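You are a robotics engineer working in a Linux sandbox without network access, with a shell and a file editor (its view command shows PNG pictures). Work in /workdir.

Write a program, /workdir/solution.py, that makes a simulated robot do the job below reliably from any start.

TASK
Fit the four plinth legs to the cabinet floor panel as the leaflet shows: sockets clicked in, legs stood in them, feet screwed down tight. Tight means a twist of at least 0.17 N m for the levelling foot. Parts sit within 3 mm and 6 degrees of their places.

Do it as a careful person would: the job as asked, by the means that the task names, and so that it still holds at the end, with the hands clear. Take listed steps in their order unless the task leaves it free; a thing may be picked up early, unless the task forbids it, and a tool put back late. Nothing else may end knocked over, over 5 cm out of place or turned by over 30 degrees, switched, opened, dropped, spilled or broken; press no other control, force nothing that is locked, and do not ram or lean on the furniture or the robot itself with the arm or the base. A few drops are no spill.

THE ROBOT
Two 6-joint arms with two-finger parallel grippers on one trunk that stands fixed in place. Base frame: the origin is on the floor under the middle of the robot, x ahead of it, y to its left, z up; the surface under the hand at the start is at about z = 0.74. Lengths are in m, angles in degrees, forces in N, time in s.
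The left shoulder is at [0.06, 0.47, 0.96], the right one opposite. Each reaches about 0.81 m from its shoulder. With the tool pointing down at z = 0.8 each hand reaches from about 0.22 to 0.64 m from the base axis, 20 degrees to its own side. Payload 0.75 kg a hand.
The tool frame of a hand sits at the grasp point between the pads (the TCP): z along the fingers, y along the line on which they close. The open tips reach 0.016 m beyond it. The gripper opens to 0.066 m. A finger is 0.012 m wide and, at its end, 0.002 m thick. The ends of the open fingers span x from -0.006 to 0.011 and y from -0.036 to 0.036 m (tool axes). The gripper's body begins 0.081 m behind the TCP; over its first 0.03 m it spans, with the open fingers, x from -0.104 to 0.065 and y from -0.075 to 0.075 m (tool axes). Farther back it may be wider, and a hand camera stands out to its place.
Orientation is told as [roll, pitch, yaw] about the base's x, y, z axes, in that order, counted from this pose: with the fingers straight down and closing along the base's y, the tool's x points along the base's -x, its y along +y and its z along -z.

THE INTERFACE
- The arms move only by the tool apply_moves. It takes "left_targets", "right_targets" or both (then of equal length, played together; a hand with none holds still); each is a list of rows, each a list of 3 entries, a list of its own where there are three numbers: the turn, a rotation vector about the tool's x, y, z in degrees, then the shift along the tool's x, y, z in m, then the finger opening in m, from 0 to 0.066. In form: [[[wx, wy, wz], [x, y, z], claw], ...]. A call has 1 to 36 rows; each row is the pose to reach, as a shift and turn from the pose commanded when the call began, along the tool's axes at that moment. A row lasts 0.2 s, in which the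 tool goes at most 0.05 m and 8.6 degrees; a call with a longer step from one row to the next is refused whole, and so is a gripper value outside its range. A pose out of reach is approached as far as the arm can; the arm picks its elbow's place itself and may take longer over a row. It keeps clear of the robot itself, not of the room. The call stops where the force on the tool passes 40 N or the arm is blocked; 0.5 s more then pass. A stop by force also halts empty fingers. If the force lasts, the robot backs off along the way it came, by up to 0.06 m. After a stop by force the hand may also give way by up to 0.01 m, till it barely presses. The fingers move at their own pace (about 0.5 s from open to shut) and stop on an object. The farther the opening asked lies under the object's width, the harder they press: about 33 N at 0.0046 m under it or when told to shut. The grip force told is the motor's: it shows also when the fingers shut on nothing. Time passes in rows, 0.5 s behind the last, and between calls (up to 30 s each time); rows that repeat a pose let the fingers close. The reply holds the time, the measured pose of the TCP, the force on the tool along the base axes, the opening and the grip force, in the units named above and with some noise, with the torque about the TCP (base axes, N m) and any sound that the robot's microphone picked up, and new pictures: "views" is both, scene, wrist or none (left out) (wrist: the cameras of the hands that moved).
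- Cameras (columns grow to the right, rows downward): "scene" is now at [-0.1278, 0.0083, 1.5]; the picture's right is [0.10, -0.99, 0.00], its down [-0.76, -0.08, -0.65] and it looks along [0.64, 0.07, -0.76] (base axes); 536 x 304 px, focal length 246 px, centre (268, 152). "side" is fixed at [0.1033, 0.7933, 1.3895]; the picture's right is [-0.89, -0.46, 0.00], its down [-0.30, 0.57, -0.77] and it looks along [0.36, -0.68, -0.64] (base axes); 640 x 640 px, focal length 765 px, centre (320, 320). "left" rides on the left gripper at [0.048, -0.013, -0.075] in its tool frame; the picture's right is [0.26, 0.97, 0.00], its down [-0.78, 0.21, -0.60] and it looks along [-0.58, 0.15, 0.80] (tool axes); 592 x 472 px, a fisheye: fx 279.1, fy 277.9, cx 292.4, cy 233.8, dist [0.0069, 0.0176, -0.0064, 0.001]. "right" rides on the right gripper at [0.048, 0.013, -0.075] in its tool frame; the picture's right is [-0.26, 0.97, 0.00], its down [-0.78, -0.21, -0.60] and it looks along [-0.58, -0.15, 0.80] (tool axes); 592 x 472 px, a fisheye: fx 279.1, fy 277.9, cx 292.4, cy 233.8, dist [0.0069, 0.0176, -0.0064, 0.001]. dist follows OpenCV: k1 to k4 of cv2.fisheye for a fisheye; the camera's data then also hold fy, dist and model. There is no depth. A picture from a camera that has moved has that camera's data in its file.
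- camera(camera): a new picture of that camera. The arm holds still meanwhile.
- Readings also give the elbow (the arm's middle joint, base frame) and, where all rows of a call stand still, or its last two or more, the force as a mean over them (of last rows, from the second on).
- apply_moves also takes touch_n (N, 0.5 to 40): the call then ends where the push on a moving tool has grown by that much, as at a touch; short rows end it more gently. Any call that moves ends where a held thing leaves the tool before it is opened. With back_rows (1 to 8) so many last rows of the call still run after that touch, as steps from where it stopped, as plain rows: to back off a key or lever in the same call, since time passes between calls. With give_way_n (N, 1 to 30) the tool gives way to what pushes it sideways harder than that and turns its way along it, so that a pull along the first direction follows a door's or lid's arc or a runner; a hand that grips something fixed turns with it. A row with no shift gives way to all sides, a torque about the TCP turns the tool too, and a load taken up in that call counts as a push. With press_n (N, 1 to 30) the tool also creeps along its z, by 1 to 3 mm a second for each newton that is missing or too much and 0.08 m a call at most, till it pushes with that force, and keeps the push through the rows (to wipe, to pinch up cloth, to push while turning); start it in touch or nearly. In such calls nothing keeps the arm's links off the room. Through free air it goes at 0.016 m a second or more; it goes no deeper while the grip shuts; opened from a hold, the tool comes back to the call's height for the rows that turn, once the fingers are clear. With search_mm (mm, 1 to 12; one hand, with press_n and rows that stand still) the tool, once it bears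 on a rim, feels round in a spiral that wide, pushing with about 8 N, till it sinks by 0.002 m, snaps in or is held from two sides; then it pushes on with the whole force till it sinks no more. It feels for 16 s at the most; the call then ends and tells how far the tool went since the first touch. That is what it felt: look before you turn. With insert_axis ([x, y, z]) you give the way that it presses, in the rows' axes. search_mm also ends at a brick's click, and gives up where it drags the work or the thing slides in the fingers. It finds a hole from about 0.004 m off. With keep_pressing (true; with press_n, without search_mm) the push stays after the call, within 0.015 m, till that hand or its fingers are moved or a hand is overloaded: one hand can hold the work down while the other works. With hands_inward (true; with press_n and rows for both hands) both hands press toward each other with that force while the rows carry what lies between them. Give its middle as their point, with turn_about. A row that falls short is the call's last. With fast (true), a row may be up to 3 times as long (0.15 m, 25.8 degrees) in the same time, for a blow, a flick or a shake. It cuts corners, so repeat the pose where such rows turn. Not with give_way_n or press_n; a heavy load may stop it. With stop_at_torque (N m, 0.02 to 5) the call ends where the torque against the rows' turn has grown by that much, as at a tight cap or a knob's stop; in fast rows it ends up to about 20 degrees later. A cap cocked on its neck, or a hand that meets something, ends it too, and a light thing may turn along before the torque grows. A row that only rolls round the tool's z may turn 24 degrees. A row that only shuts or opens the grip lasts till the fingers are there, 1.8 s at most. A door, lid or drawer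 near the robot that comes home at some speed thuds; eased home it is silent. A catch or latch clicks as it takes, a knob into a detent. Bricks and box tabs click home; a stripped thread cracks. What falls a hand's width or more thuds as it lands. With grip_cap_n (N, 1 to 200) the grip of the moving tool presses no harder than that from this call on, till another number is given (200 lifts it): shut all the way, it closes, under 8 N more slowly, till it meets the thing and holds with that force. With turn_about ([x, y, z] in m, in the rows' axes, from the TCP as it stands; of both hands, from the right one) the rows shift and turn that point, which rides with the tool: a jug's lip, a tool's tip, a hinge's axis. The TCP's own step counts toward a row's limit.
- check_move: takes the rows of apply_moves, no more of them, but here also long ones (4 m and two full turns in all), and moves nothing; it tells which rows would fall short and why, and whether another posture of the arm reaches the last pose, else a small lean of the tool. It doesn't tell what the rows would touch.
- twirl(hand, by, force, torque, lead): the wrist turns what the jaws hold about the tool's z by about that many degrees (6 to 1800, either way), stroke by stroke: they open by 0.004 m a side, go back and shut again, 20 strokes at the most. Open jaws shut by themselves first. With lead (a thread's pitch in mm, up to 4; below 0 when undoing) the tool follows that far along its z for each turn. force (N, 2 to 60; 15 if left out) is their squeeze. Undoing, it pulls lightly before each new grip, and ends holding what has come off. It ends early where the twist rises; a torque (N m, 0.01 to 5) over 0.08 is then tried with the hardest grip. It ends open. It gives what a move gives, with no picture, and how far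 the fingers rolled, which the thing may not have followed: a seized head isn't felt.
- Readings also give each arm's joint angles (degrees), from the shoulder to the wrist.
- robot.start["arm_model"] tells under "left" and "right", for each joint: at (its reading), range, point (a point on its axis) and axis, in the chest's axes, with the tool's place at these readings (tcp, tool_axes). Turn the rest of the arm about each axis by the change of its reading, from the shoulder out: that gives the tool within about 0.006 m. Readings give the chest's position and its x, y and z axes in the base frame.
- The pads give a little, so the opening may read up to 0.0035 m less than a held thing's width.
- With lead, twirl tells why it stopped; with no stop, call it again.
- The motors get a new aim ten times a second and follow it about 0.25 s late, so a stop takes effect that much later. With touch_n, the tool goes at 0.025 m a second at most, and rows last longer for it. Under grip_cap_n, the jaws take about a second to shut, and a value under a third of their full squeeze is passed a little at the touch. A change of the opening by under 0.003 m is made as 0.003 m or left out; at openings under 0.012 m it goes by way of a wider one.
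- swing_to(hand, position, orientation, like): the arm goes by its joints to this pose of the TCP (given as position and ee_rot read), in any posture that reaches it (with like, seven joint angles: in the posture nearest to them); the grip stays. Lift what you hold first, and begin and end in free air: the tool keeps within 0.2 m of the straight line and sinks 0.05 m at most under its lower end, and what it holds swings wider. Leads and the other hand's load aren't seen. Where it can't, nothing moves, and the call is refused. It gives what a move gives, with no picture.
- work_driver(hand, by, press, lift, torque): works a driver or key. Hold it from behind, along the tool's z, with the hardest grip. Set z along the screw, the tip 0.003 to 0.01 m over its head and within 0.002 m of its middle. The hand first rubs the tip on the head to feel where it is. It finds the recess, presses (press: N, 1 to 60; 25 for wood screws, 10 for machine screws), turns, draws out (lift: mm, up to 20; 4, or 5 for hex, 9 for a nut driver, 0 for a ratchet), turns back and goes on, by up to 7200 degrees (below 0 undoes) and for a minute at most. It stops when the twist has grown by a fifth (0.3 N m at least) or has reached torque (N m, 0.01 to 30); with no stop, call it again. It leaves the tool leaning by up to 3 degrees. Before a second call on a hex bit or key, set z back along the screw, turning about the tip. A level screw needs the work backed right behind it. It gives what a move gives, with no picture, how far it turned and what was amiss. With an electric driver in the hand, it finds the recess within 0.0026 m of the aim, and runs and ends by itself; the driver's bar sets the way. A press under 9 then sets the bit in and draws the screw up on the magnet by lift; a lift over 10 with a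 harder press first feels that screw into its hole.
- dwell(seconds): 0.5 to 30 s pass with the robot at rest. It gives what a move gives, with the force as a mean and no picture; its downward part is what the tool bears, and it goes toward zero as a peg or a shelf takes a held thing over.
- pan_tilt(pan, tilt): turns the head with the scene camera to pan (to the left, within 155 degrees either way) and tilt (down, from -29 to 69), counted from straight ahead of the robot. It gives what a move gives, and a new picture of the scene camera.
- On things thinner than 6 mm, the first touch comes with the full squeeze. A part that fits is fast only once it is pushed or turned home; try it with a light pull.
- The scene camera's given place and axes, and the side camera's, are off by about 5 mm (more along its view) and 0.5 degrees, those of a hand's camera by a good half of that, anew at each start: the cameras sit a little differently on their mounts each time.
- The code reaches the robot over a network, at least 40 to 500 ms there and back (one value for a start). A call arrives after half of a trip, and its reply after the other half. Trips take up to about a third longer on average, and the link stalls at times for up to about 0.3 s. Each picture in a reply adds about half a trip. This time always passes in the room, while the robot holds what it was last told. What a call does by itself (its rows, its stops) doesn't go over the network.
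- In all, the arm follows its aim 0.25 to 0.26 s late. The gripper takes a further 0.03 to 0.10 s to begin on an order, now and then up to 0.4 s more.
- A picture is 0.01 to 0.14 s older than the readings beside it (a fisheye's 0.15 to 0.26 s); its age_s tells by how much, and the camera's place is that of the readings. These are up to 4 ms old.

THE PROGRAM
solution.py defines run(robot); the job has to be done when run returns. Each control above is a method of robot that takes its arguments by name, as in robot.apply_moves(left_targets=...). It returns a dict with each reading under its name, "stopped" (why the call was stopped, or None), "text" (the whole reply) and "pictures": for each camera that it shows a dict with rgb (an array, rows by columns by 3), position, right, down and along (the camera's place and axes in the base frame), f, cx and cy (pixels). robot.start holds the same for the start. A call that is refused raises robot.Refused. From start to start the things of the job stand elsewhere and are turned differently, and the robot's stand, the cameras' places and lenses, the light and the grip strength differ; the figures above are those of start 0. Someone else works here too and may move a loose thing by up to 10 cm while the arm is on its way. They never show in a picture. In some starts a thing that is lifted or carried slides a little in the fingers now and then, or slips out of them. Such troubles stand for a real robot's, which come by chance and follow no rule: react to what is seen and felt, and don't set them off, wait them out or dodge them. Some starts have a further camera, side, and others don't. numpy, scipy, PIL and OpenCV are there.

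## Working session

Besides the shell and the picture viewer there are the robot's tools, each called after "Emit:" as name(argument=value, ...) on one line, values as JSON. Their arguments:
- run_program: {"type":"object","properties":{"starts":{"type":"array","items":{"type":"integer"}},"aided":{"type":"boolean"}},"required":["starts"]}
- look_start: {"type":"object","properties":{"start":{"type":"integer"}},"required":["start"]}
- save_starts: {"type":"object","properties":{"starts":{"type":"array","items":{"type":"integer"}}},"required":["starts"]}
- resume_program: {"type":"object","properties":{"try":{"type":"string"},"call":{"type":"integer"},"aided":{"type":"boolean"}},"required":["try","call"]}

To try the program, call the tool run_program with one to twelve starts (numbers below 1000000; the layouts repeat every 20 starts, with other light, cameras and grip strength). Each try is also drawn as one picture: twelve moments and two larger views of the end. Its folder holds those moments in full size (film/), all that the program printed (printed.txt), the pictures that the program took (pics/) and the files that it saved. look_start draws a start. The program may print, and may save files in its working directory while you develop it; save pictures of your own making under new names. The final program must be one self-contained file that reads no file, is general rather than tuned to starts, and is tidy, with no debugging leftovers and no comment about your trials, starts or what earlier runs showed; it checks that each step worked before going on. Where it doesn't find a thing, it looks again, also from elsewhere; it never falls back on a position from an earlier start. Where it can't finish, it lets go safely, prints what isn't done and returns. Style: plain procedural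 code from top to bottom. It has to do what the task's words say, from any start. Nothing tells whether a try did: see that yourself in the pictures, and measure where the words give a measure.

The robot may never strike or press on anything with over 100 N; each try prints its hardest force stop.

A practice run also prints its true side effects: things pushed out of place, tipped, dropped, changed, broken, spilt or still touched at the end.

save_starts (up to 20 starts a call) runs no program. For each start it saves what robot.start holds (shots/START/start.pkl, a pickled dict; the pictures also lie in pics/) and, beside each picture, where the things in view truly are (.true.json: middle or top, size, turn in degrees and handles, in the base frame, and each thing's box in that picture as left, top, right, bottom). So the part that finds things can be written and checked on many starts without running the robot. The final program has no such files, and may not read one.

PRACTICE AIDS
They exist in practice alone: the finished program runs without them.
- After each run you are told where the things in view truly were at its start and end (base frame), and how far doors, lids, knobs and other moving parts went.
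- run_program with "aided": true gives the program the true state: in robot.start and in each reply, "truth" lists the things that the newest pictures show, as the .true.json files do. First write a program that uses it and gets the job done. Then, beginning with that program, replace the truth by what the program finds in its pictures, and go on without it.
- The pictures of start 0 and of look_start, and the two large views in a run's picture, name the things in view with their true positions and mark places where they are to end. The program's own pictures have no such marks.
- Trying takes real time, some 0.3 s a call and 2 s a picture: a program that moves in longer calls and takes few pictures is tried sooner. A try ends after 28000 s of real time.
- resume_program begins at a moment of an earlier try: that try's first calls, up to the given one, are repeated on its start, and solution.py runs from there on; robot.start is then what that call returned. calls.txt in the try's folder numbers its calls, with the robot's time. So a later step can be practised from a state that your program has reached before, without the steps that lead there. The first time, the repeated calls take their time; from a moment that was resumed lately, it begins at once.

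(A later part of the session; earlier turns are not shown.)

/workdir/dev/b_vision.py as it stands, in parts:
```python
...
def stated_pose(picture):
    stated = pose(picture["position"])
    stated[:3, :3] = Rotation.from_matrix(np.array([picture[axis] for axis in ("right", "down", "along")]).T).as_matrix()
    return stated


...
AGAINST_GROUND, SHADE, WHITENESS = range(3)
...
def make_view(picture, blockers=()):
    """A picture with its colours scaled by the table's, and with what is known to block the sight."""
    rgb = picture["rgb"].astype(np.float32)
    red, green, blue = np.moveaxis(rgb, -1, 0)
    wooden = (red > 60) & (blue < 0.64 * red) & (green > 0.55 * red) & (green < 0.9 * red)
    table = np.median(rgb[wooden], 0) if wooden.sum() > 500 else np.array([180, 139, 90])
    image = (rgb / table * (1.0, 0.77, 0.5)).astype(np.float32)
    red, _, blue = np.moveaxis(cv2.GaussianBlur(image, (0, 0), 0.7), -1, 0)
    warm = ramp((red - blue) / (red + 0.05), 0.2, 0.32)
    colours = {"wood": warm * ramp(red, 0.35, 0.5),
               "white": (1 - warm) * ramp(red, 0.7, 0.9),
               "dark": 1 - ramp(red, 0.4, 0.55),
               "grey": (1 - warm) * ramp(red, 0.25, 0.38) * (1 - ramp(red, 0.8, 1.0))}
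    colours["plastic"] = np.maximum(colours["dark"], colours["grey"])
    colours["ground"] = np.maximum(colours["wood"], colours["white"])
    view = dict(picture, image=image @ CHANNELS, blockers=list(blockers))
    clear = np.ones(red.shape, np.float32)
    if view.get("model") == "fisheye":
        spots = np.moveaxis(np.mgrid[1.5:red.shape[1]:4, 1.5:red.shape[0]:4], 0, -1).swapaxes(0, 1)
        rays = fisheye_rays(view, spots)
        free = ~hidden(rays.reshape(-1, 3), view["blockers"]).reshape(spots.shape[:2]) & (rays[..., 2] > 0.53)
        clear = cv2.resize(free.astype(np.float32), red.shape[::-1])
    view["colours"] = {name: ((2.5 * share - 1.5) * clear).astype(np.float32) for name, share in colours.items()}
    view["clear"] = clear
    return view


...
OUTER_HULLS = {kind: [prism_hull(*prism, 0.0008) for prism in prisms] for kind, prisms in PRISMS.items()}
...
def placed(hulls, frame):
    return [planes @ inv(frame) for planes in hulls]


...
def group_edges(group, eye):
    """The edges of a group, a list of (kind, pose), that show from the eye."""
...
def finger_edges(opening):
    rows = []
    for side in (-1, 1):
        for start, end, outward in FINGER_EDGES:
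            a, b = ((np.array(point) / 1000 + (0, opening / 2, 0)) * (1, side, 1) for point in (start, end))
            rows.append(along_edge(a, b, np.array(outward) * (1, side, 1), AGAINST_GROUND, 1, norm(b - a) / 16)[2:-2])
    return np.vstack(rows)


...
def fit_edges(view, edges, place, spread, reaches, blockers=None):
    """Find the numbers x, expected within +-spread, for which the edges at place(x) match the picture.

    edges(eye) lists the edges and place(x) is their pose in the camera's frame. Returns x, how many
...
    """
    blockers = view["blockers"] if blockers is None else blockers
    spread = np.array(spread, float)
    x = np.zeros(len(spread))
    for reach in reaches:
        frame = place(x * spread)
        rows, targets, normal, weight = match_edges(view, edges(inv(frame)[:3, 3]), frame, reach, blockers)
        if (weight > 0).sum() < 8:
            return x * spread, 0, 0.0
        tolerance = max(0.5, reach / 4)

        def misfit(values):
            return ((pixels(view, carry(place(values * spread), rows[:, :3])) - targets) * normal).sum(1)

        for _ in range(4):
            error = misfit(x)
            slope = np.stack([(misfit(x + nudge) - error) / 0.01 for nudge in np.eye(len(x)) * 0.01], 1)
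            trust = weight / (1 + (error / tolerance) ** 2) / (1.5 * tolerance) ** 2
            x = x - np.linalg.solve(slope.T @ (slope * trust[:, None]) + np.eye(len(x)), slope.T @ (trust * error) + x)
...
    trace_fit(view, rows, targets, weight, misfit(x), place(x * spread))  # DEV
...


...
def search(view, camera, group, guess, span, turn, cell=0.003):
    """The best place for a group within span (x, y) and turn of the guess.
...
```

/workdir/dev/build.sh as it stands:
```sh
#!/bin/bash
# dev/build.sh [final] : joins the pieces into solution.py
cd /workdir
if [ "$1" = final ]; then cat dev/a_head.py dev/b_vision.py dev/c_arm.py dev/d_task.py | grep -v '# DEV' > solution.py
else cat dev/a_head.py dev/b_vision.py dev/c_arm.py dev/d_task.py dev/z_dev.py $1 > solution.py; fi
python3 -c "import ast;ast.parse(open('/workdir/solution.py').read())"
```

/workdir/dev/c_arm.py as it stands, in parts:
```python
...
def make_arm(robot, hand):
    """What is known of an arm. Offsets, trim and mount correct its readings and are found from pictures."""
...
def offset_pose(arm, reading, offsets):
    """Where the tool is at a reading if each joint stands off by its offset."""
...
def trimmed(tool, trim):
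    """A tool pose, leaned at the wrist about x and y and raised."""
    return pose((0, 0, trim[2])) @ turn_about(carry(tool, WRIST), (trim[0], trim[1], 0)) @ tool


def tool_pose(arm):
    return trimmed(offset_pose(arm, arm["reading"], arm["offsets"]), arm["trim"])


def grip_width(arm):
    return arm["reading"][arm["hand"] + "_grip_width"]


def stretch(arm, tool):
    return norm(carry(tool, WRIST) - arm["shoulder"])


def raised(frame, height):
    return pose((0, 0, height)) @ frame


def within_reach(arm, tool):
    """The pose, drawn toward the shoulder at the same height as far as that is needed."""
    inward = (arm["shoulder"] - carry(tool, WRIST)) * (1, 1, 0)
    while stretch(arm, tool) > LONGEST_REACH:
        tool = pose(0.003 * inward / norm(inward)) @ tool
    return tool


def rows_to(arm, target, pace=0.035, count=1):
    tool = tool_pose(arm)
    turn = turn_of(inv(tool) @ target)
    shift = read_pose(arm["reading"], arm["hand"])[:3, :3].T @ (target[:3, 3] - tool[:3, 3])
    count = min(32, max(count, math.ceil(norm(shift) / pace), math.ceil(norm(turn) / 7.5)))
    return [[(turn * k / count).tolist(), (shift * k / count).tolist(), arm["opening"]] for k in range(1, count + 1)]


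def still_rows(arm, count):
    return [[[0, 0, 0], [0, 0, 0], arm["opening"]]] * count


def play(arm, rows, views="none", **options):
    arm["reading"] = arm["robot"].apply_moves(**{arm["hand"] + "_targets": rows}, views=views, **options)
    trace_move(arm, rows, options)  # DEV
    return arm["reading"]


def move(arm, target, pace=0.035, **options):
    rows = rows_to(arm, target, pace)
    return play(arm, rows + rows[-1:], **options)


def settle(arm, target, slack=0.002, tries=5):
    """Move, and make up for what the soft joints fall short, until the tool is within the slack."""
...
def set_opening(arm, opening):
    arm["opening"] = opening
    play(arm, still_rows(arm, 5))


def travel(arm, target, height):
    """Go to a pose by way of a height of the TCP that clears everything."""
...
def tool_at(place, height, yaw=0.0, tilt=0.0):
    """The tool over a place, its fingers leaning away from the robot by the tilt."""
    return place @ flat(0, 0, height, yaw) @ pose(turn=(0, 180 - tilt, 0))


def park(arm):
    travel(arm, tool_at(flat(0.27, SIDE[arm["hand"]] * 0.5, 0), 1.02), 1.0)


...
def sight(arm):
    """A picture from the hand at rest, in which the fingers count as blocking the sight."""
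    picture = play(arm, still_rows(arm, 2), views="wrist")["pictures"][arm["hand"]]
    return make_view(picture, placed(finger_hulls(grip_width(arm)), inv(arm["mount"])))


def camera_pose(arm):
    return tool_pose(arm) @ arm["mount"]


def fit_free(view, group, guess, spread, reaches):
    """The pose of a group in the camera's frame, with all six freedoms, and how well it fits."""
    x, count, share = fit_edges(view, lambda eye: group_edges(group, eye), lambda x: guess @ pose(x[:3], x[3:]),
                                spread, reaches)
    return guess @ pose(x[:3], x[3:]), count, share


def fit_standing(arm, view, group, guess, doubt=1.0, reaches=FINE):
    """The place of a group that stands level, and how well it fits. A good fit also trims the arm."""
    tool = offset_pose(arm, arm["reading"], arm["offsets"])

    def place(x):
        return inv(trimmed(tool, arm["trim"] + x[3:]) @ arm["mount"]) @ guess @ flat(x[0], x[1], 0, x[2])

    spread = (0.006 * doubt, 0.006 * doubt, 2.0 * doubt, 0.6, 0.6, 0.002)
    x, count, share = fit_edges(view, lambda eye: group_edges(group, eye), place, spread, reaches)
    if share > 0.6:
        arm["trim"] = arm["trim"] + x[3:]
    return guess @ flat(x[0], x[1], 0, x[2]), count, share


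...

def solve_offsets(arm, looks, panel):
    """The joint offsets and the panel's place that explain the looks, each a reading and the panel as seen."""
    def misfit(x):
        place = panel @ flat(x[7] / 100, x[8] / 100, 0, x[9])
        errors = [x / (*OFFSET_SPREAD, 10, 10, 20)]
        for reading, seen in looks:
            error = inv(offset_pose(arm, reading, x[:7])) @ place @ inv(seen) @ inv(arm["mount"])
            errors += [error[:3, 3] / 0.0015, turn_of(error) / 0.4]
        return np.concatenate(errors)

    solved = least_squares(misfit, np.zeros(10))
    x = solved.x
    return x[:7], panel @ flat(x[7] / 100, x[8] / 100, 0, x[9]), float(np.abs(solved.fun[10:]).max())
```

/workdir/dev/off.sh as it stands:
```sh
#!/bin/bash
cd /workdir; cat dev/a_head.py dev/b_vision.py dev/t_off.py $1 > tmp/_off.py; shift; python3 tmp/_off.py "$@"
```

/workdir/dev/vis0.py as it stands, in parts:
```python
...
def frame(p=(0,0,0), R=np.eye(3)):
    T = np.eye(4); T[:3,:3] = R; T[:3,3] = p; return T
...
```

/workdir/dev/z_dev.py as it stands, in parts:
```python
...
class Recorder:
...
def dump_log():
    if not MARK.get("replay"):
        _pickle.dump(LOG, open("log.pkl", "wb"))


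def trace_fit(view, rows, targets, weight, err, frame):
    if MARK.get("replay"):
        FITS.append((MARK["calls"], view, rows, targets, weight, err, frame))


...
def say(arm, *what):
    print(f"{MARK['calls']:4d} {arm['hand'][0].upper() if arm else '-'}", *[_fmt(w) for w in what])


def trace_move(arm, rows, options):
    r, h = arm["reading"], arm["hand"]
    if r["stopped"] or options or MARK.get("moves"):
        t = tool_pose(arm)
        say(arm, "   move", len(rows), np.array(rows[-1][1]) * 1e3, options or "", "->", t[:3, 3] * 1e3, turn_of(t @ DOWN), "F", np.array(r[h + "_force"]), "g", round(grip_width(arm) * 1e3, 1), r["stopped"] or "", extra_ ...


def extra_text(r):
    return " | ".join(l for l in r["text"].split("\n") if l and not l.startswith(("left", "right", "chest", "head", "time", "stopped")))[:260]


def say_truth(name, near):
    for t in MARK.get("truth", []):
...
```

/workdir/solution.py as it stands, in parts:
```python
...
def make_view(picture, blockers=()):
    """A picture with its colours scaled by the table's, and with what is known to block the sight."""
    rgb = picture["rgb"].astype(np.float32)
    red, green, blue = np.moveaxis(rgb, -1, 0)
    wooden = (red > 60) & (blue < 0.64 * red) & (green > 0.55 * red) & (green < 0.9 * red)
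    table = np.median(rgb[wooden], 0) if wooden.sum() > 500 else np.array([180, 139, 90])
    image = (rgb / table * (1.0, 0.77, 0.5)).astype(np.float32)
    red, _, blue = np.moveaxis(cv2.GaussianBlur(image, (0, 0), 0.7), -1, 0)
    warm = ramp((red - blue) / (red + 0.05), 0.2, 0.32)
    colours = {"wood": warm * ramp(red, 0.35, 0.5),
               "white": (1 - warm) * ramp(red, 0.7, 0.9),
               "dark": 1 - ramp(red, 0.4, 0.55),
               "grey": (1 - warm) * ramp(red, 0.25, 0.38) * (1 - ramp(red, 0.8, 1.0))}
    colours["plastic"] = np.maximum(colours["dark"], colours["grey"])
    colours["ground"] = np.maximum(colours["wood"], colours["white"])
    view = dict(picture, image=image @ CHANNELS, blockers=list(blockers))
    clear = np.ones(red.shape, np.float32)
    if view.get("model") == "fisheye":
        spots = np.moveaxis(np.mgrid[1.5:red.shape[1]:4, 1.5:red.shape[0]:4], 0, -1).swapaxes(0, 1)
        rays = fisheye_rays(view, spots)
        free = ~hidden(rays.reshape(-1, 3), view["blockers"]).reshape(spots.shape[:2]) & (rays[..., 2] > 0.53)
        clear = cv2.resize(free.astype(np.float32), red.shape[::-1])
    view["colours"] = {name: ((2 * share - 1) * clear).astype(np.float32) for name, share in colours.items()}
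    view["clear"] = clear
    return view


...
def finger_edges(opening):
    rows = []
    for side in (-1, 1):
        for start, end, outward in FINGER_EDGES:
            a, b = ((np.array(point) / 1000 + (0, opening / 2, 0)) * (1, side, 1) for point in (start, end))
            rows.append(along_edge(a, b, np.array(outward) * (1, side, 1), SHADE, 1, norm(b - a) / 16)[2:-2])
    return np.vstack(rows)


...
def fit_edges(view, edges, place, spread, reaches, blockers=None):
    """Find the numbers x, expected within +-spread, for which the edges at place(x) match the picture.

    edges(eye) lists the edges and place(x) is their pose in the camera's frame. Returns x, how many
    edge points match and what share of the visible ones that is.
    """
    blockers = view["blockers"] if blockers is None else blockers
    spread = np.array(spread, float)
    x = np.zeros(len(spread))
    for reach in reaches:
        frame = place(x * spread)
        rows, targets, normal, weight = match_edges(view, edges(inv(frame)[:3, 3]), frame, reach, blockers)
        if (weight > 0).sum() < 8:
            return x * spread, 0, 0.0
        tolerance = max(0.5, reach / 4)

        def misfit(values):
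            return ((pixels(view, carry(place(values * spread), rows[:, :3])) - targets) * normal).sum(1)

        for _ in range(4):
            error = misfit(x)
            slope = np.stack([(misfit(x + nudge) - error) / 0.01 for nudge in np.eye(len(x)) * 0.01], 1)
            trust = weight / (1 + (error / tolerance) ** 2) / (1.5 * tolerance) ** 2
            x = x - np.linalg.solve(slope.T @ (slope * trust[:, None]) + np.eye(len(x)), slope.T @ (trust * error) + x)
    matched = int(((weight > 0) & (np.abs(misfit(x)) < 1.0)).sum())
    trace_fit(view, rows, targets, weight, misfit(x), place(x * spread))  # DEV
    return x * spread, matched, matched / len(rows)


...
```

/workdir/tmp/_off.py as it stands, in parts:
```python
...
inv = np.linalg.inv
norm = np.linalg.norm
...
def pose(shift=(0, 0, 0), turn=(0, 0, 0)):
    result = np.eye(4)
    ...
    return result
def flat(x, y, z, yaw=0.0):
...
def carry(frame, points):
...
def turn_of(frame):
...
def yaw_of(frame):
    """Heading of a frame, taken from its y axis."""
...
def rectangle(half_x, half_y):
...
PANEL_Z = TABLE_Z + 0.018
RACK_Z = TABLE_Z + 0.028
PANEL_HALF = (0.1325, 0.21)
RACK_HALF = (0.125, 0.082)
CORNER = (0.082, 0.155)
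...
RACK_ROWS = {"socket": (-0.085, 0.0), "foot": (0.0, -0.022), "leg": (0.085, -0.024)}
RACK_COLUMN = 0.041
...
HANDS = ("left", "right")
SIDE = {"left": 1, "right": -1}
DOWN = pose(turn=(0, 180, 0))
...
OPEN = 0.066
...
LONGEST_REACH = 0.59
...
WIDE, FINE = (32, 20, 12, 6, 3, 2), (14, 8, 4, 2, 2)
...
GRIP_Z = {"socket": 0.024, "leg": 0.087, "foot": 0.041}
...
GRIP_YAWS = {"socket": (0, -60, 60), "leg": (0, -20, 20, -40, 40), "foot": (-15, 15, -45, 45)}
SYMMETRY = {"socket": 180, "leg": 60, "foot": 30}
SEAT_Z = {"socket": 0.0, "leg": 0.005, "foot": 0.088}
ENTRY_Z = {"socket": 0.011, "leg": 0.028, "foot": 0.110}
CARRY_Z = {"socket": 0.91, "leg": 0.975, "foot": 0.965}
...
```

View /workdir/tmp/m.png

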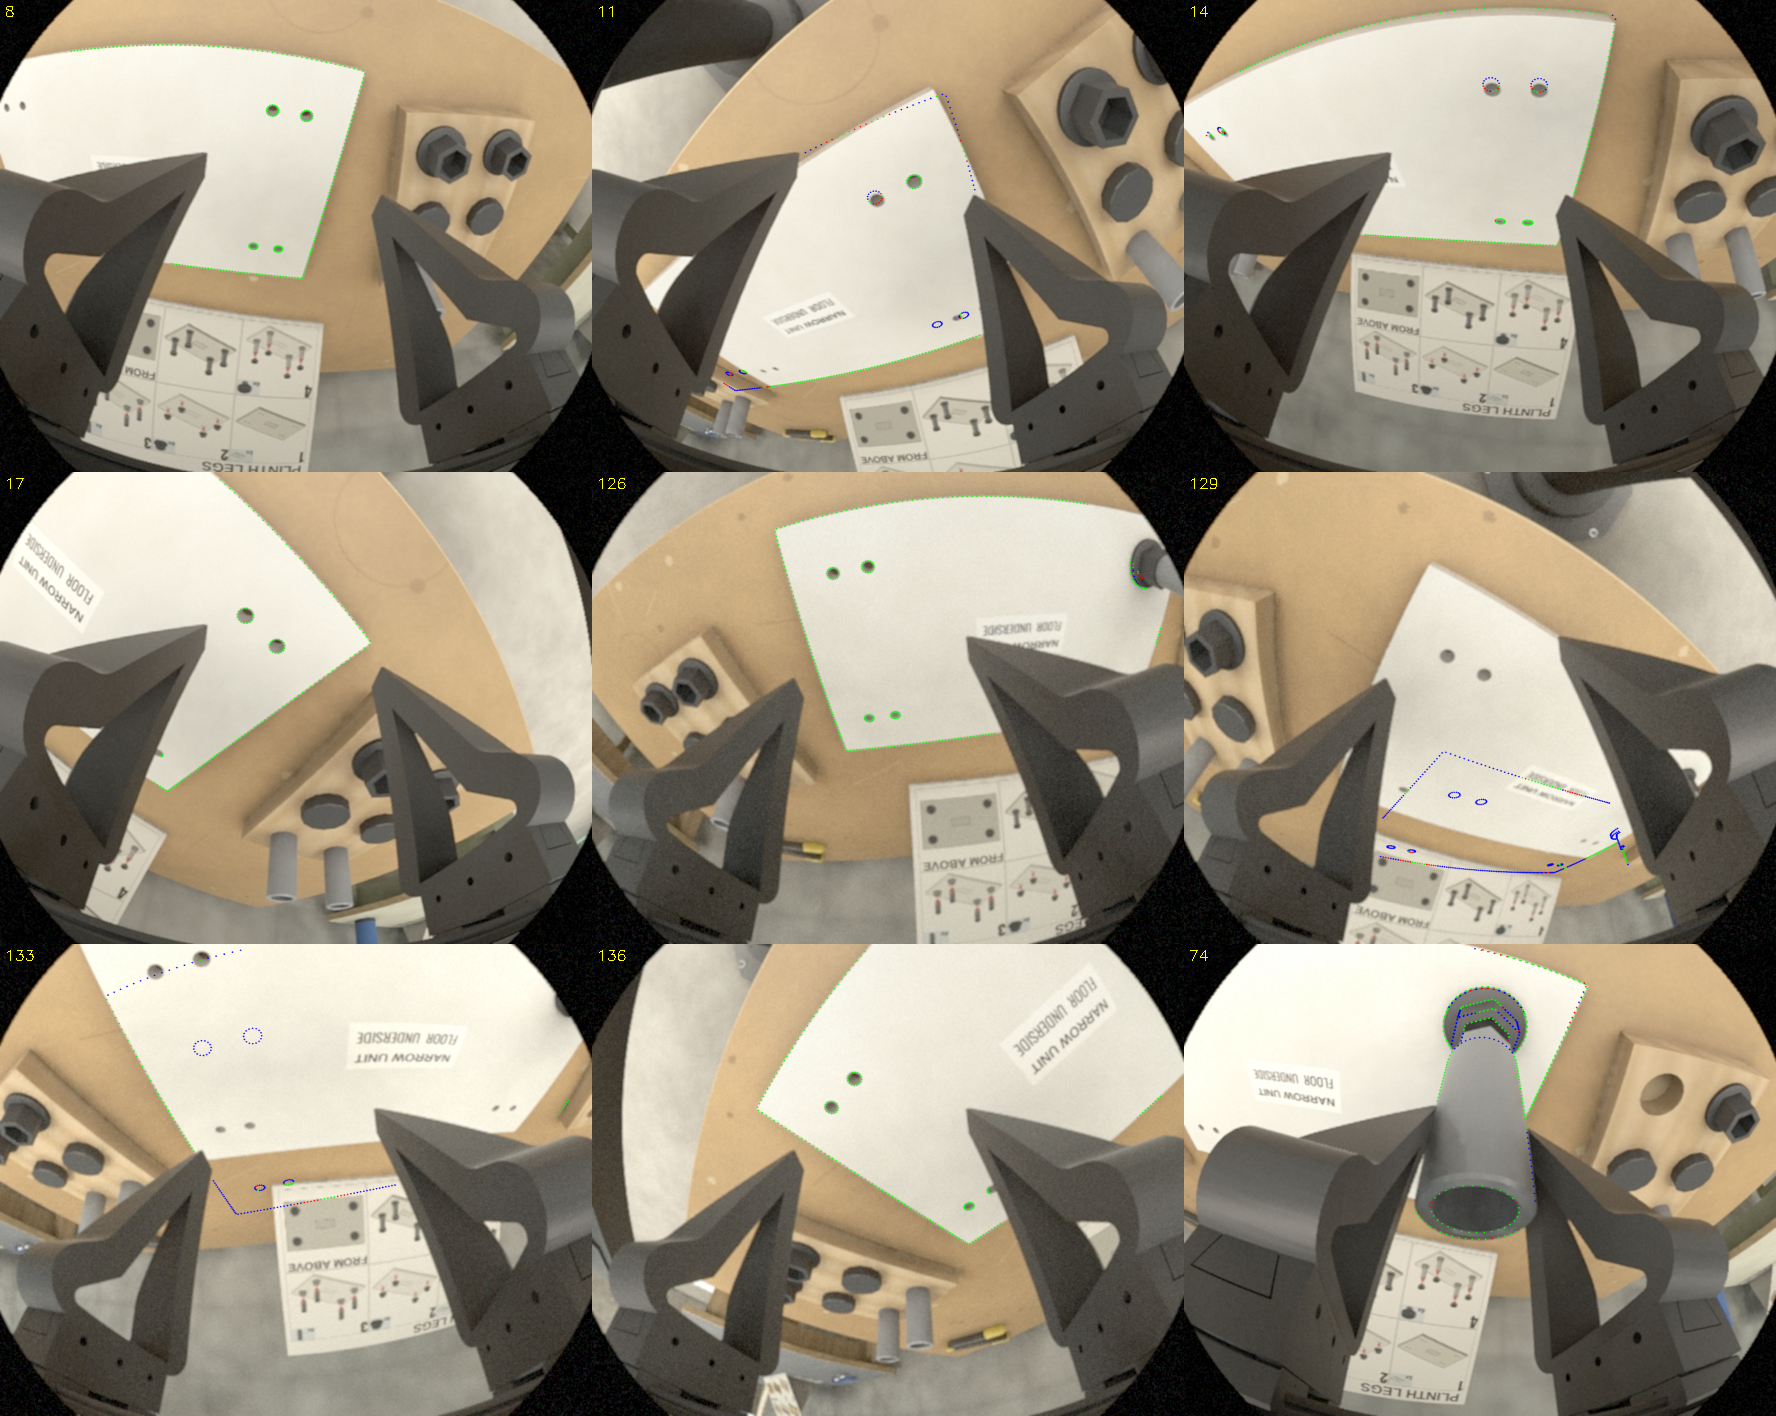

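```bash
cd /workdir; python3 - <<'E'
s=open('dev/b_vision.py').read()
s=s.replace('''    matched = int(((weight > 0) & (np.abs(misfit(x)) < 1.0)).sum())
    trace_fit(view, rows, targets, weight, misfit(x), place(x * spread))  # DEV
    return x * spread, matched, matched / len(rows)
''','''    matched = ((weight > 0) & (np.abs(misfit(x)) < 1.2))[rows[:, 9] != SHADE]
    trace_fit(view, rows, targets, weight, misfit(x), place(x * spread))  # DEV
    return x * spread, int(matched.sum()), matched.sum() / max(len(matched), 20)
''')
s=s.replace('''(1, side, 1), SHADE, 1, norm(b - a) / 16)''','''(1, side, 1), AGAINST_GROUND, 1, norm(b - a) / 16)''')
s=s.replace('''edge points match and what share of the visible ones that is.''','''points of the outlines match and what share of the visible ones that is.''')
s=s.replace("((2 * share - 1) * clear)","((2.5 * share - 1.5) * clear)")
open('dev/b_vision.py','w').write(s)
E
dev/off.sh tmp/t1.py
cat > dev/d_task.py <<'E'


# ---------------------------------------------------------------- finding the panel and the racks

def corner_place(corner, kind):
    return flat(corner[0] * CORNER[0], corner[1] * CORNER[1], SEAT_Z[kind])


def rack_place(kind, column):
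    return flat(RACK_ROWS[kind][0], column * RACK_COLUMN, RACK_ROWS[kind][1])


def group_of(arm, name):
    """What shows of the panel or of the arm's rack, as a list of (kind, pose)."""
    if name == "panel":
        return [("panel", np.eye(4))] + [(kind, corner_place(corner, kind)) for kind, corner in arm["fitted"]]
    return [(kind, rack_place(kind, column)) for kind, column in arm["stock"]]


def survey(robot, arms):
    """Find the panel and the racks roughly with the head camera."""
    picture = robot.pan_tilt(pan=0, tilt=50)["pictures"]["scene"]
    view, camera = make_view(picture), stated_pose(picture)
    panel, score, _ = search(view, camera, group_of(arms[0], "panel"), flat(0.5, 0, PANEL_Z), (0.25, 0.35), 45, 0.004)
    say(None, "survey panel", panel, score)  # DEV
    for arm in arms:
        guess = flat(0.5, SIDE[arm["hand"]] * 0.38, RACK_Z)
        arm["rack"], score, _ = search(view, camera, group_of(arm, "rack"), guess, (0.25, 0.3), 45, 0.004)
        arm["panel"] = panel
        say(None, "survey rack", arm["rack"], score)  # DEV


def calibrate(arm):
    """Find the arm's joint offsets by looking at the panel from several poses."""
    side, looks, group = SIDE[arm["hand"]], [], group_of(arm, "panel")
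    for x, y, height, yaw, tilt in ((-0.09, 0.13, 0.19, 0, 0), (-0.08, 0.15, 0.14, -40, 0), (-0.06, 0.13, 0.13, -10, 20),
                                    (-0.08, 0.13, 0.09, 0, 0), (-0.09, 0.13, 0.13, 30, 0)):
        target = tool_at(arm["panel"] @ flat(x, side * y, 0), height, side * yaw, tilt)
        travel(arm, within_reach(arm, target), 0.95 if not looks else 0.0)
        view = sight(arm)
        if not looks:
            fit_mount(arm, view)
        camera, guess = camera_pose(arm), arm["panel"]
        if not looks:
            guess, score, _ = search(view, camera, group, guess, (0.13, 0.13), 15, 0.004)
        seen, count, share = fit_free(view, group, inv(camera) @ guess, [0.015] * 3 + [4] * 3, WIDE)
        if share > 0.85:
            looks.append((arm["reading"], seen))
            arm["offsets"], arm["panel"], worst = solve_offsets(arm, looks, arm["panel"])
        say(arm, "cal", score, count, share, arm["offsets"], arm["panel"], worst)  # DEV


def find(arm, name, view, wide=False):
    """Update the place of the panel or of the rack from a view; tells whether it was found."""
    group, guess = group_of(arm, name), arm[name]
    if wide:
        guess, score, seen = search(view, camera_pose(arm), group, guess, (0.13, 0.13), 20)
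        say(arm, " search", name, guess, score, seen)  # DEV
    fits = []
    for reaches in (FINE, WIDE):
        fits.append(fit_standing(arm, view, group, guess, reaches))
        if fits[-1][3] > 0.9:
            break
    place, trim, count, share = max(fits, key=lambda fit: fit[3])
    say(arm, " find", name, place, count, share, len(fits), "trim", trim * (1, 1, 1e3), "" if share > 0.7 else "FAILED")  # DEV
    if share > 0.7:
        arm[name], arm["trim"] = place, trim
    return share > 0.7


def fit_held(arm, view):
    """Update how the held part sits in the fingers; tells whether it shows where it should."""
    kind, grip = arm["held"]

    def place(x):
        return inv(arm["mount"]) @ pose(x[:3], x[3:]) @ grip

    x, count, share = fit_edges(view, lambda eye: group_edges([(kind, np.eye(4))], eye), place,
                                (0.002, 0.001, 0.002, 0.6, 2.0, 0.6), FINE)
    say(arm, " held", kind, x[:3] * 1e3, x[3:], count, share, "" if share > 0.5 else "FAILED")  # DEV
    if share > 0.5:
        arm["held"] = kind, pose(x[:3], x[3:]) @ grip
    return share > 0.5


def behind_held(arm, view):
    kind, grip = arm["held"]
    return dict(view, blockers=view["blockers"] + placed(OUTER_HULLS[kind], inv(arm["mount"]) @ grip))


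# ---------------------------------------------------------------- taking a part

def overreach(arm, tool):
    return max(0.0, stretch(arm, tool) - LONGEST_REACH)


def best_spin(arm, kind, seat, grip):
    """Of the turns of a part that fit its seat alike, the handiest one, after its cost."""
    options = []
    for spin in range(-180, 180, SYMMETRY[kind]):
        tool = raised(seat, ENTRY_Z[kind] - SEAT_Z[kind] + 0.02) @ flat(0, 0, 0, spin) @ grip
        if abs(yaw_of(tool)) <= 90:
            options.append((abs(yaw_of(tool)) / 5 + 1e4 * overreach(arm, tool), spin))
    return min(options)


def plan_grip(arm, kind, source, seat):
    """The most upright grip that reaches both places, as the tool's pose in the part's frame."""
    options = []
    for tilt in range(15 if kind == "leg" else 0, 50, 5):
        for yaw in GRIP_YAWS[kind]:
            grip = tool_at(np.eye(4), GRIP_Z[kind], yaw, tilt)
            cost = tilt + abs(yaw) / 10 + 1e4 * overreach(arm, raised(source, 0.05) @ grip)
            options.append((cost + best_spin(arm, kind, seat, grip)[0], grip))
    return min(options, key=lambda option: option[0])[1]


def take(arm, kind, column, corner):
    slot = rack_place(kind, column)
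    grip = plan_grip(arm, kind, arm["rack"] @ slot, arm["panel"] @ corner_place(corner, kind))
    say(arm, "take", kind, column, corner, turn_of(grip @ DOWN))  # DEV
    travel(arm, within_reach(arm, arm["rack"] @ slot @ grip @ pose((0, 0, -0.08))), 0.94)
    find(arm, "rack", sight(arm), wide=True)
    settle(arm, arm["rack"] @ slot @ grip @ pose((0, 0, -0.04)), 0.003)
    find(arm, "rack", sight(arm))
    part = arm["rack"] @ slot
    settle(arm, part @ grip @ pose((0, 0, -0.012)), 0.003, 3)
    settle(arm, part @ grip, 0.0015, 4)
    set_opening(arm, 0.0)
    held = inv(tool_pose(arm)) @ part
    say(arm, " grasped", inv(inv(held) @ inv(grip))[:3, 3] * 1e3, turn_of(held @ grip), grip_width(arm) * 1e3)  # DEV
    arm["held"] = kind, held
    arm["stock"].remove((kind, column))
    for height in (0.015, 0.03, 0.045):
        move(arm, raised(part, height) @ inv(held))
    fit_held(arm, sight(arm))


# ---------------------------------------------------------------- fitting a part

def part_pose(arm):
    return tool_pose(arm) @ arm["held"][1]


def seat_pose(arm, corner):
    return arm["panel"] @ corner_place(corner, arm["held"][0]) @ flat(0, 0, 0, arm["spin"])


def over_seat(arm, corner, gap):
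    """The tool's pose with the held part upright over its seat, a gap short of entering."""
    kind, grip = arm["held"]
    return raised(seat_pose(arm, corner), ENTRY_Z[kind] - SEAT_Z[kind] + gap) @ inv(grip)


def look_at_seat(arm):
    view = sight(arm)
    return fit_held(arm, view) and find(arm, "panel", behind_held(arm, view))


def seat_error(arm, corner):
    return inv(seat_pose(arm, corner)) @ part_pose(arm)


def bring(arm, corner):
    kind, grip = arm["held"]
    arm["spin"] = best_spin(arm, kind, arm["panel"] @ corner_place(corner, kind), inv(grip))[1]
    travel(arm, within_reach(arm, over_seat(arm, corner, 0.035)), CARRY_Z[kind])
    look_at_seat(arm)
    settle(arm, over_seat(arm, corner, 0.014), 0.002, 4)
    look_at_seat(arm)
    for gap in (0.01, 0.007, 0.005, 0.003):
        move(arm, over_seat(arm, corner, gap))
    say(arm, "  at", seat_error(arm, corner))  # DEV


def push_in(arm, corner, force, search_mm):
    axis = -arm["held"][1][:3, 2]
    play(arm, still_rows(arm, 10), press_n=force, search_mm=search_mm, insert_axis=axis.round(3).tolist())
    say(arm, "  at", seat_error(arm, corner))  # DEV


def let_go(arm):
    tool = tool_pose(arm)
    set_opening(arm, OPEN)
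    arm["held"] = None
    move(arm, within_reach(arm, tool @ pose((0, 0, -0.06))))


# ---------------------------------------------------------------- moving the panel

def rack_gap(arm, panel):
    """How far the panel keeps from the arm's rack."""
    gaps = []
    for first, first_half, second, second_half in ((panel, PANEL_HALF, arm["rack"], RACK_HALF),
                                                   (arm["rack"], RACK_HALF, panel, PANEL_HALF)):
        corners = carry(inv(first) @ second, np.c_[rectangle(*second_half), np.zeros(4)])[:, :2]
        gaps += [*corners.min(0) - first_half, *-corners.max(0) - first_half]
    return max(gaps)


def screwing_pose(arm, panel, row):
    return tool_at(panel @ corner_place((row, SIDE[arm["hand"]]), "foot"), GRIP_Z["foot"] + 0.045)


def plan_pull(arms):
    """The least shift of the panel, in its own frame, that brings its far corners within easy reach."""
    def cost(shift):
        total = norm(shift[:2, 3]) + abs(yaw_of(shift)) * 0.002
        for arm in arms:
            panel = arm["panel"] @ shift
            total += 20 * max(0.0, stretch(arm, screwing_pose(arm, panel, 1)) + 0.012 - LONGEST_REACH)
            total += 20 * max(0.0, 0.015 - min(rack_gap(arm, panel), rack_gap(arm, arm["panel"] @ pose(shift[:3, 3] / 2, turn_of(shift) / 2))))
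        return total

    return min((flat(x, y, 0, yaw) for x in np.arange(0, -0.25, -0.01) for y in np.arange(-0.06, 0.061, 0.015)
                for yaw in range(-12, 13, 4)), key=cost)


def move_both(arms, targets, pace):
    count = max(len(rows_to(arm, target, pace)) for arm, target in zip(arms, targets))
    rows = {arm["hand"] + "_targets": rows_to(arm, target, pace, count) for arm, target in zip(arms, targets)}
    reading = arms[0]["robot"].apply_moves(views="none", **rows)
    for arm in arms:
        arm["reading"] = reading
        trace_move(arm, rows[arm["hand"] + "_targets"], {"both": 1})  # DEV


def pull_panel(arms):
    """Draw the panel nearer, with the shut fingers of each hand in a near socket."""
    shift = plan_pull(arms)
    say(None, "pull", shift)  # DEV
    hooks = []
    for arm in arms:
        socket = corner_place((-1, SIDE[arm["hand"]]), "socket")
        hook = tool_at(socket, 0.031) @ pose((-0.003, 0, 0))
        travel(arm, within_reach(arm, raised(arm["panel"] @ hook, 0.05)), 0.9)
        find(arm, "panel", sight(arm))
        set_opening(arm, 0.0)
        settle(arm, raised(arm["panel"] @ hook, 0.022), 0.002)
        settle(arm, arm["panel"] @ hook, 0.003, 3)
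        hooks.append(hook)
    for part in (0.25, 0.5, 0.75, 1.0, 1.0, 1.0):
        partway = pose(part * shift[:3, 3], part * turn_of(shift))
        move_both(arms, [arm["panel"] @ partway @ hook for arm, hook in zip(arms, hooks)], 0.008)
    move_both(arms, [pose((0.006, 0, 0)) @ tool_pose(arm) for arm in arms], 0.008)
    move_both(arms, [raised(tool_pose(arm), 0.07) for arm in arms], 0.02)
    for arm in arms:
        arm["panel"] = arm["panel"] @ shift
        say(arm, " expect", arm["panel"])  # DEV
        set_opening(arm, OPEN)
        find(arm, "panel", sight(arm))
        say(arm, " stretch", stretch(arm, screwing_pose(arm, arm["panel"], 1)) * 1e3, "gap", rack_gap(arm, arm["panel"]) * 1e3)  # DEV


def begin(robot):
    fitted = []
    arms = [dict(make_arm(robot, hand), fitted=fitted, stock=[(kind, column) for kind in RACK_ROWS for column in (-1, 1)])
            for hand in HANDS]
    for arm in arms:
        park(arm)
    survey(robot, arms)
    return arms
E
python3 - <<'E'
s=open('/workdir/dev/c_arm.py').read()
a=s.index('def fit_standing'); b=s.index('def solve_offsets')
s=s[:a]+'''def fit_standing(arm, view, group, guess, reaches):
    """The place of a group that stands level, the arm's trim that goes with it, and how well they fit."""
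    tool = offset_pose(arm, arm["reading"], arm["offsets"])

    def place(x):
        return inv(trimmed(tool, arm["trim"] + x[3:]) @ arm["mount"]) @ guess @ flat(x[0], x[1], 0, x[2])

    x, count, share = fit_edges(view, lambda eye: group_edges(group, eye), place, (0.008, 0.008, 2, 0.6, 0.6, 0.002), reaches)
    return guess @ flat(x[0], x[1], 0, x[2]), arm["trim"] + x[3:], count, share


def fit_mount(arm, view):
    """Find how the camera sits on the hand from the outline of the open fingers."""
    stated = arm["mount"]

    def mount(x):
        return pose(x[:3]) @ stated @ pose(turn=x[3:])

    x, _, share = fit_edges(view, lambda eye: finger_edges(grip_width(arm)), lambda x: inv(mount(x)),
                            [0.003] * 3 + [0.3] * 3, (24, 16, 8, 4, 2), [])
    if share > 0.7:
        arm["mount"] = mount(x)
    say(arm, "mount", x[:3] * 1e3, x[3:], share)  # DEV
    return share > 0.7


'''+s[b:]
open('/workdir/dev/c_arm.py','w').write(s)
s=open('/workdir/dev/z_dev.py').read()
s=s.replace('''options or "", "->"''','''list(options.values()) or "", "->"''').replace('''r["stopped"] or "", extra_text(r))''','''extra_text(r))''').replace('''"time", "stopped"))''','''"time"))''').replace('"; the commanded','')
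s=s.replace('''return " | ".join(l for l''','''return " | ".join(l.split("; the commanded")[0] for l''')
open('/workdir/dev/z_dev.py','w').write(s)
E
cat > dev/x1.py <<'E'
def one(arm, kind, row):
    robot = arm["robot"]
    side = SIDE[arm["hand"]]
    corner = (row, side)
    column = [c for k, c in sorted(arm["stock"], key=lambda s: s[1] * side) if k == kind][0]
    take(arm, kind, column, corner)
    bring(arm, corner)
    push_in(arm, corner, 25 if kind != "foot" else 6, 3)
    where = part_pose(arm)
    if kind == "foot":
        for k in range(3):
            r = arm["reading"] = robot.twirl(hand=arm["hand"], by=720, lead=3, torque=0.3)
            say(arm, "twirl", (inv(where) @ tool_pose(arm))[:3, 3] * 1e3, extra_text(r))
            if r["stopped"]:
                break
    let_go(arm)
    arm["fitted"].append((kind, corner))
    find(arm, "panel", sight(arm))
    say_truth(kind if kind != "leg" else "plinth", where)


def run(robot):
    robot = Recorder(robot)
    try:
        arms = begin(robot)
        for arm in arms:
            calibrate(arm)
            one(arm, "socket", -1)
            park(arm)
        pull_panel(arms)
        park(arms[1])
        for arm in arms:
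            one(arm, "socket", 1)
            park(arm)
        for kind in ("leg", "foot"):
            for arm in arms:
                one(arm, kind, 1)
                one(arm, kind, -1)
                park(arm)
    finally:
        dump_log()
E
dev/build.sh dev/x1.py
```

```text
0  | l fing 0.93 rack 0.80/0.92 d [ 8. -3.] 1 0.2s | r fing 0.94 | scene panel 0.37 d [19. 15.] 3 rack 0.71 d [19. 19.] 2 rack 0.74 d [20.  8.] -2 0.2s
1  | l fing 0.93 rack 0.74/0.86 d [ -2. -11.] -1 0.2s | r fing 1.00 | scene panel 0.41 d [3. 2.] -0 rack 0.62 d [14.  7.] 0 rack 0.52  0.2s
2  | l fing 0.99 rack 0.83/1.00 d [-20. -22.] 3 0.2s | r fing 0.92 | scene panel 0.54 d [-10.  -5.] -1 rack 0.69 d [ -9. -11.] -0 rack 0.69  0.2s
3  | l fing 0.96 rack 0.73/0.91 d [-32. -10.] 4 0.2s | r fing 0.94 | scene panel 0.67 d [1. 7.] -1 rack 0.69 d [-2.  7.] -1 rack 0.62 d [-6.  9.] 0 0.2s
4  | l fing 1.00 rack 0.86/1.00 d [14. 24.] -3 0.2s | r fing 0.94 | scene panel 0.50 d [-17.  17.] -0 rack 0.74 d [-8. 16.] 0 rack 0.67 d [-14.  14.] -2 0.2s
5  | l fing 0.96 rack 0.90/0.99 d [-1.  3.] 2 0.2s | r fing 0.99 | scene panel 0.49 d [0. 8.] -1 rack 0.75 d [ 8. 11.] 0 rack 0.82 d [9. 4.] 0 0.2s
6  | l fing 0.92 rack 0.90/0.97 d [7. 3.] 1 0.2s | r fing 1.00 | scene panel 0.64 d [16.  9.] 1 rack 0.63 d [ 7. 13.] 0 rack 0.62 d [13.  7.] 2 0.2s
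7  | l fing 0.78 rack 0.58/0.75 d [-29.  -3.] 1 0.2s | r fing 0.97 | scene panel 0.54 d [-14.   3.] 0 rack 0.32 d [-5. -1.] 3 rack 0.55  0.2s
8  | l fing 0.97 rack 0.91/1.00 d [ 4. -2.] 0 0.2s | r fing 1.00 | scene panel 0.59 d [-4.  6.] -2 rack 0.70 d [-3.  4.] 0 rack 0.41 d [-10.   8.] 1 0.2s
9  | l fing 0.99 rack 0.94/1.00 d [ -1. -12.] 0 0.2s | r fing 1.00 | scene panel 0.48 d [0. 3.] -1 rack 0.74 d [0. 7.] -1 rack 0.60 d [-8.  5.] 0 0.2s
10  | l fing 0.97 rack 0.84/1.00 d [-14. -24.] -2 0.2s | r fing 1.00 | scene panel 0.62 d [ 5. 11.] -1 rack 0.70 d [5. 9.] 1 rack 0.69 d [-4.  5.] 1 0.2s
11  | l fing 1.00 rack 0.86/0.99 d [-15. -17.] 4 0.2s | r fing 1.00 | scene panel 0.30 d [2. 1.] -0 rack 0.69 d [ 3. -1.] -0 rack 0.40 d [12.  1.] 0 0.2s
12  | l fing 0.97 rack 0.75/0.87 d [18.  6.] -2 0.2s | r fing 1.00 | scene panel 0.52 d [-3.  8.] 0 rack 0.58 d [ 8. 14.] 1 rack 0.59 d [ 1. 10.] 1 0.2s
13  | l fing 1.00 rack 0.85/0.99 d [12.  5.] -6 0.2s | r fing 1.00 | scene panel 0.60 d [-2.  3.] -0 rack 0.74 d [-2. -1.] 0 rack 0.65 d [2. 0.] -1 0.2s
14  | l fing 1.00 rack 0.90/1.00 d [2. 4.] -2 0.2s | r fing 0.94 | scene panel 0.35 d [-3. -1.] -1 rack 0.76 d [13.  4.] 1 rack 0.49 d [ 1. -3.] -2 0.2s
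15  | l fing 0.96 rack 0.85/0.95 d [ -4. -14.] 2 0.2s | r fing 0.92 | scene panel 0.52 d [-5.  7.] 1 rack 0.63 d [-10.   2.] 2 rack 0.74 d [-9. 11.] -0 0.2s
16  | l fing 0.97 rack 0.81/0.94 d [-7.  8.] 1 0.2s | r fing 0.92 | scene panel 0.47 d [ 2. 12.] -2 rack 0.69 d [ 7. 14.] 0 rack 0.70 d [ 7. 13.] 0 0.2s
17  | l fing 0.99 rack 0.93/0.99 d [ 8. -1.] -1 0.2s | r fing 0.86 | scene panel 0.41 d [-8.  5.] -0 rack 0.73 d [1. 5.] -0 rack 0.77  0.3s
18  | l fing 0.93 rack 0.63/0.79 d [20.  9.] -2 0.2s | r fing 0.96 | scene panel 0.66 d [-11.  -3.] -1 rack 0.66 d [-3. -9.] -2 rack 0.71  0.2s
19  | l fing 0.92 rack 0.60/1.00 d [-13.  -4.] 2 0.2s | r fing 0.99 | scene panel 0.66 d [2. 2.] 0 rack 0.73 d [-1.  4.] -2 rack 0.38  0.2s
```

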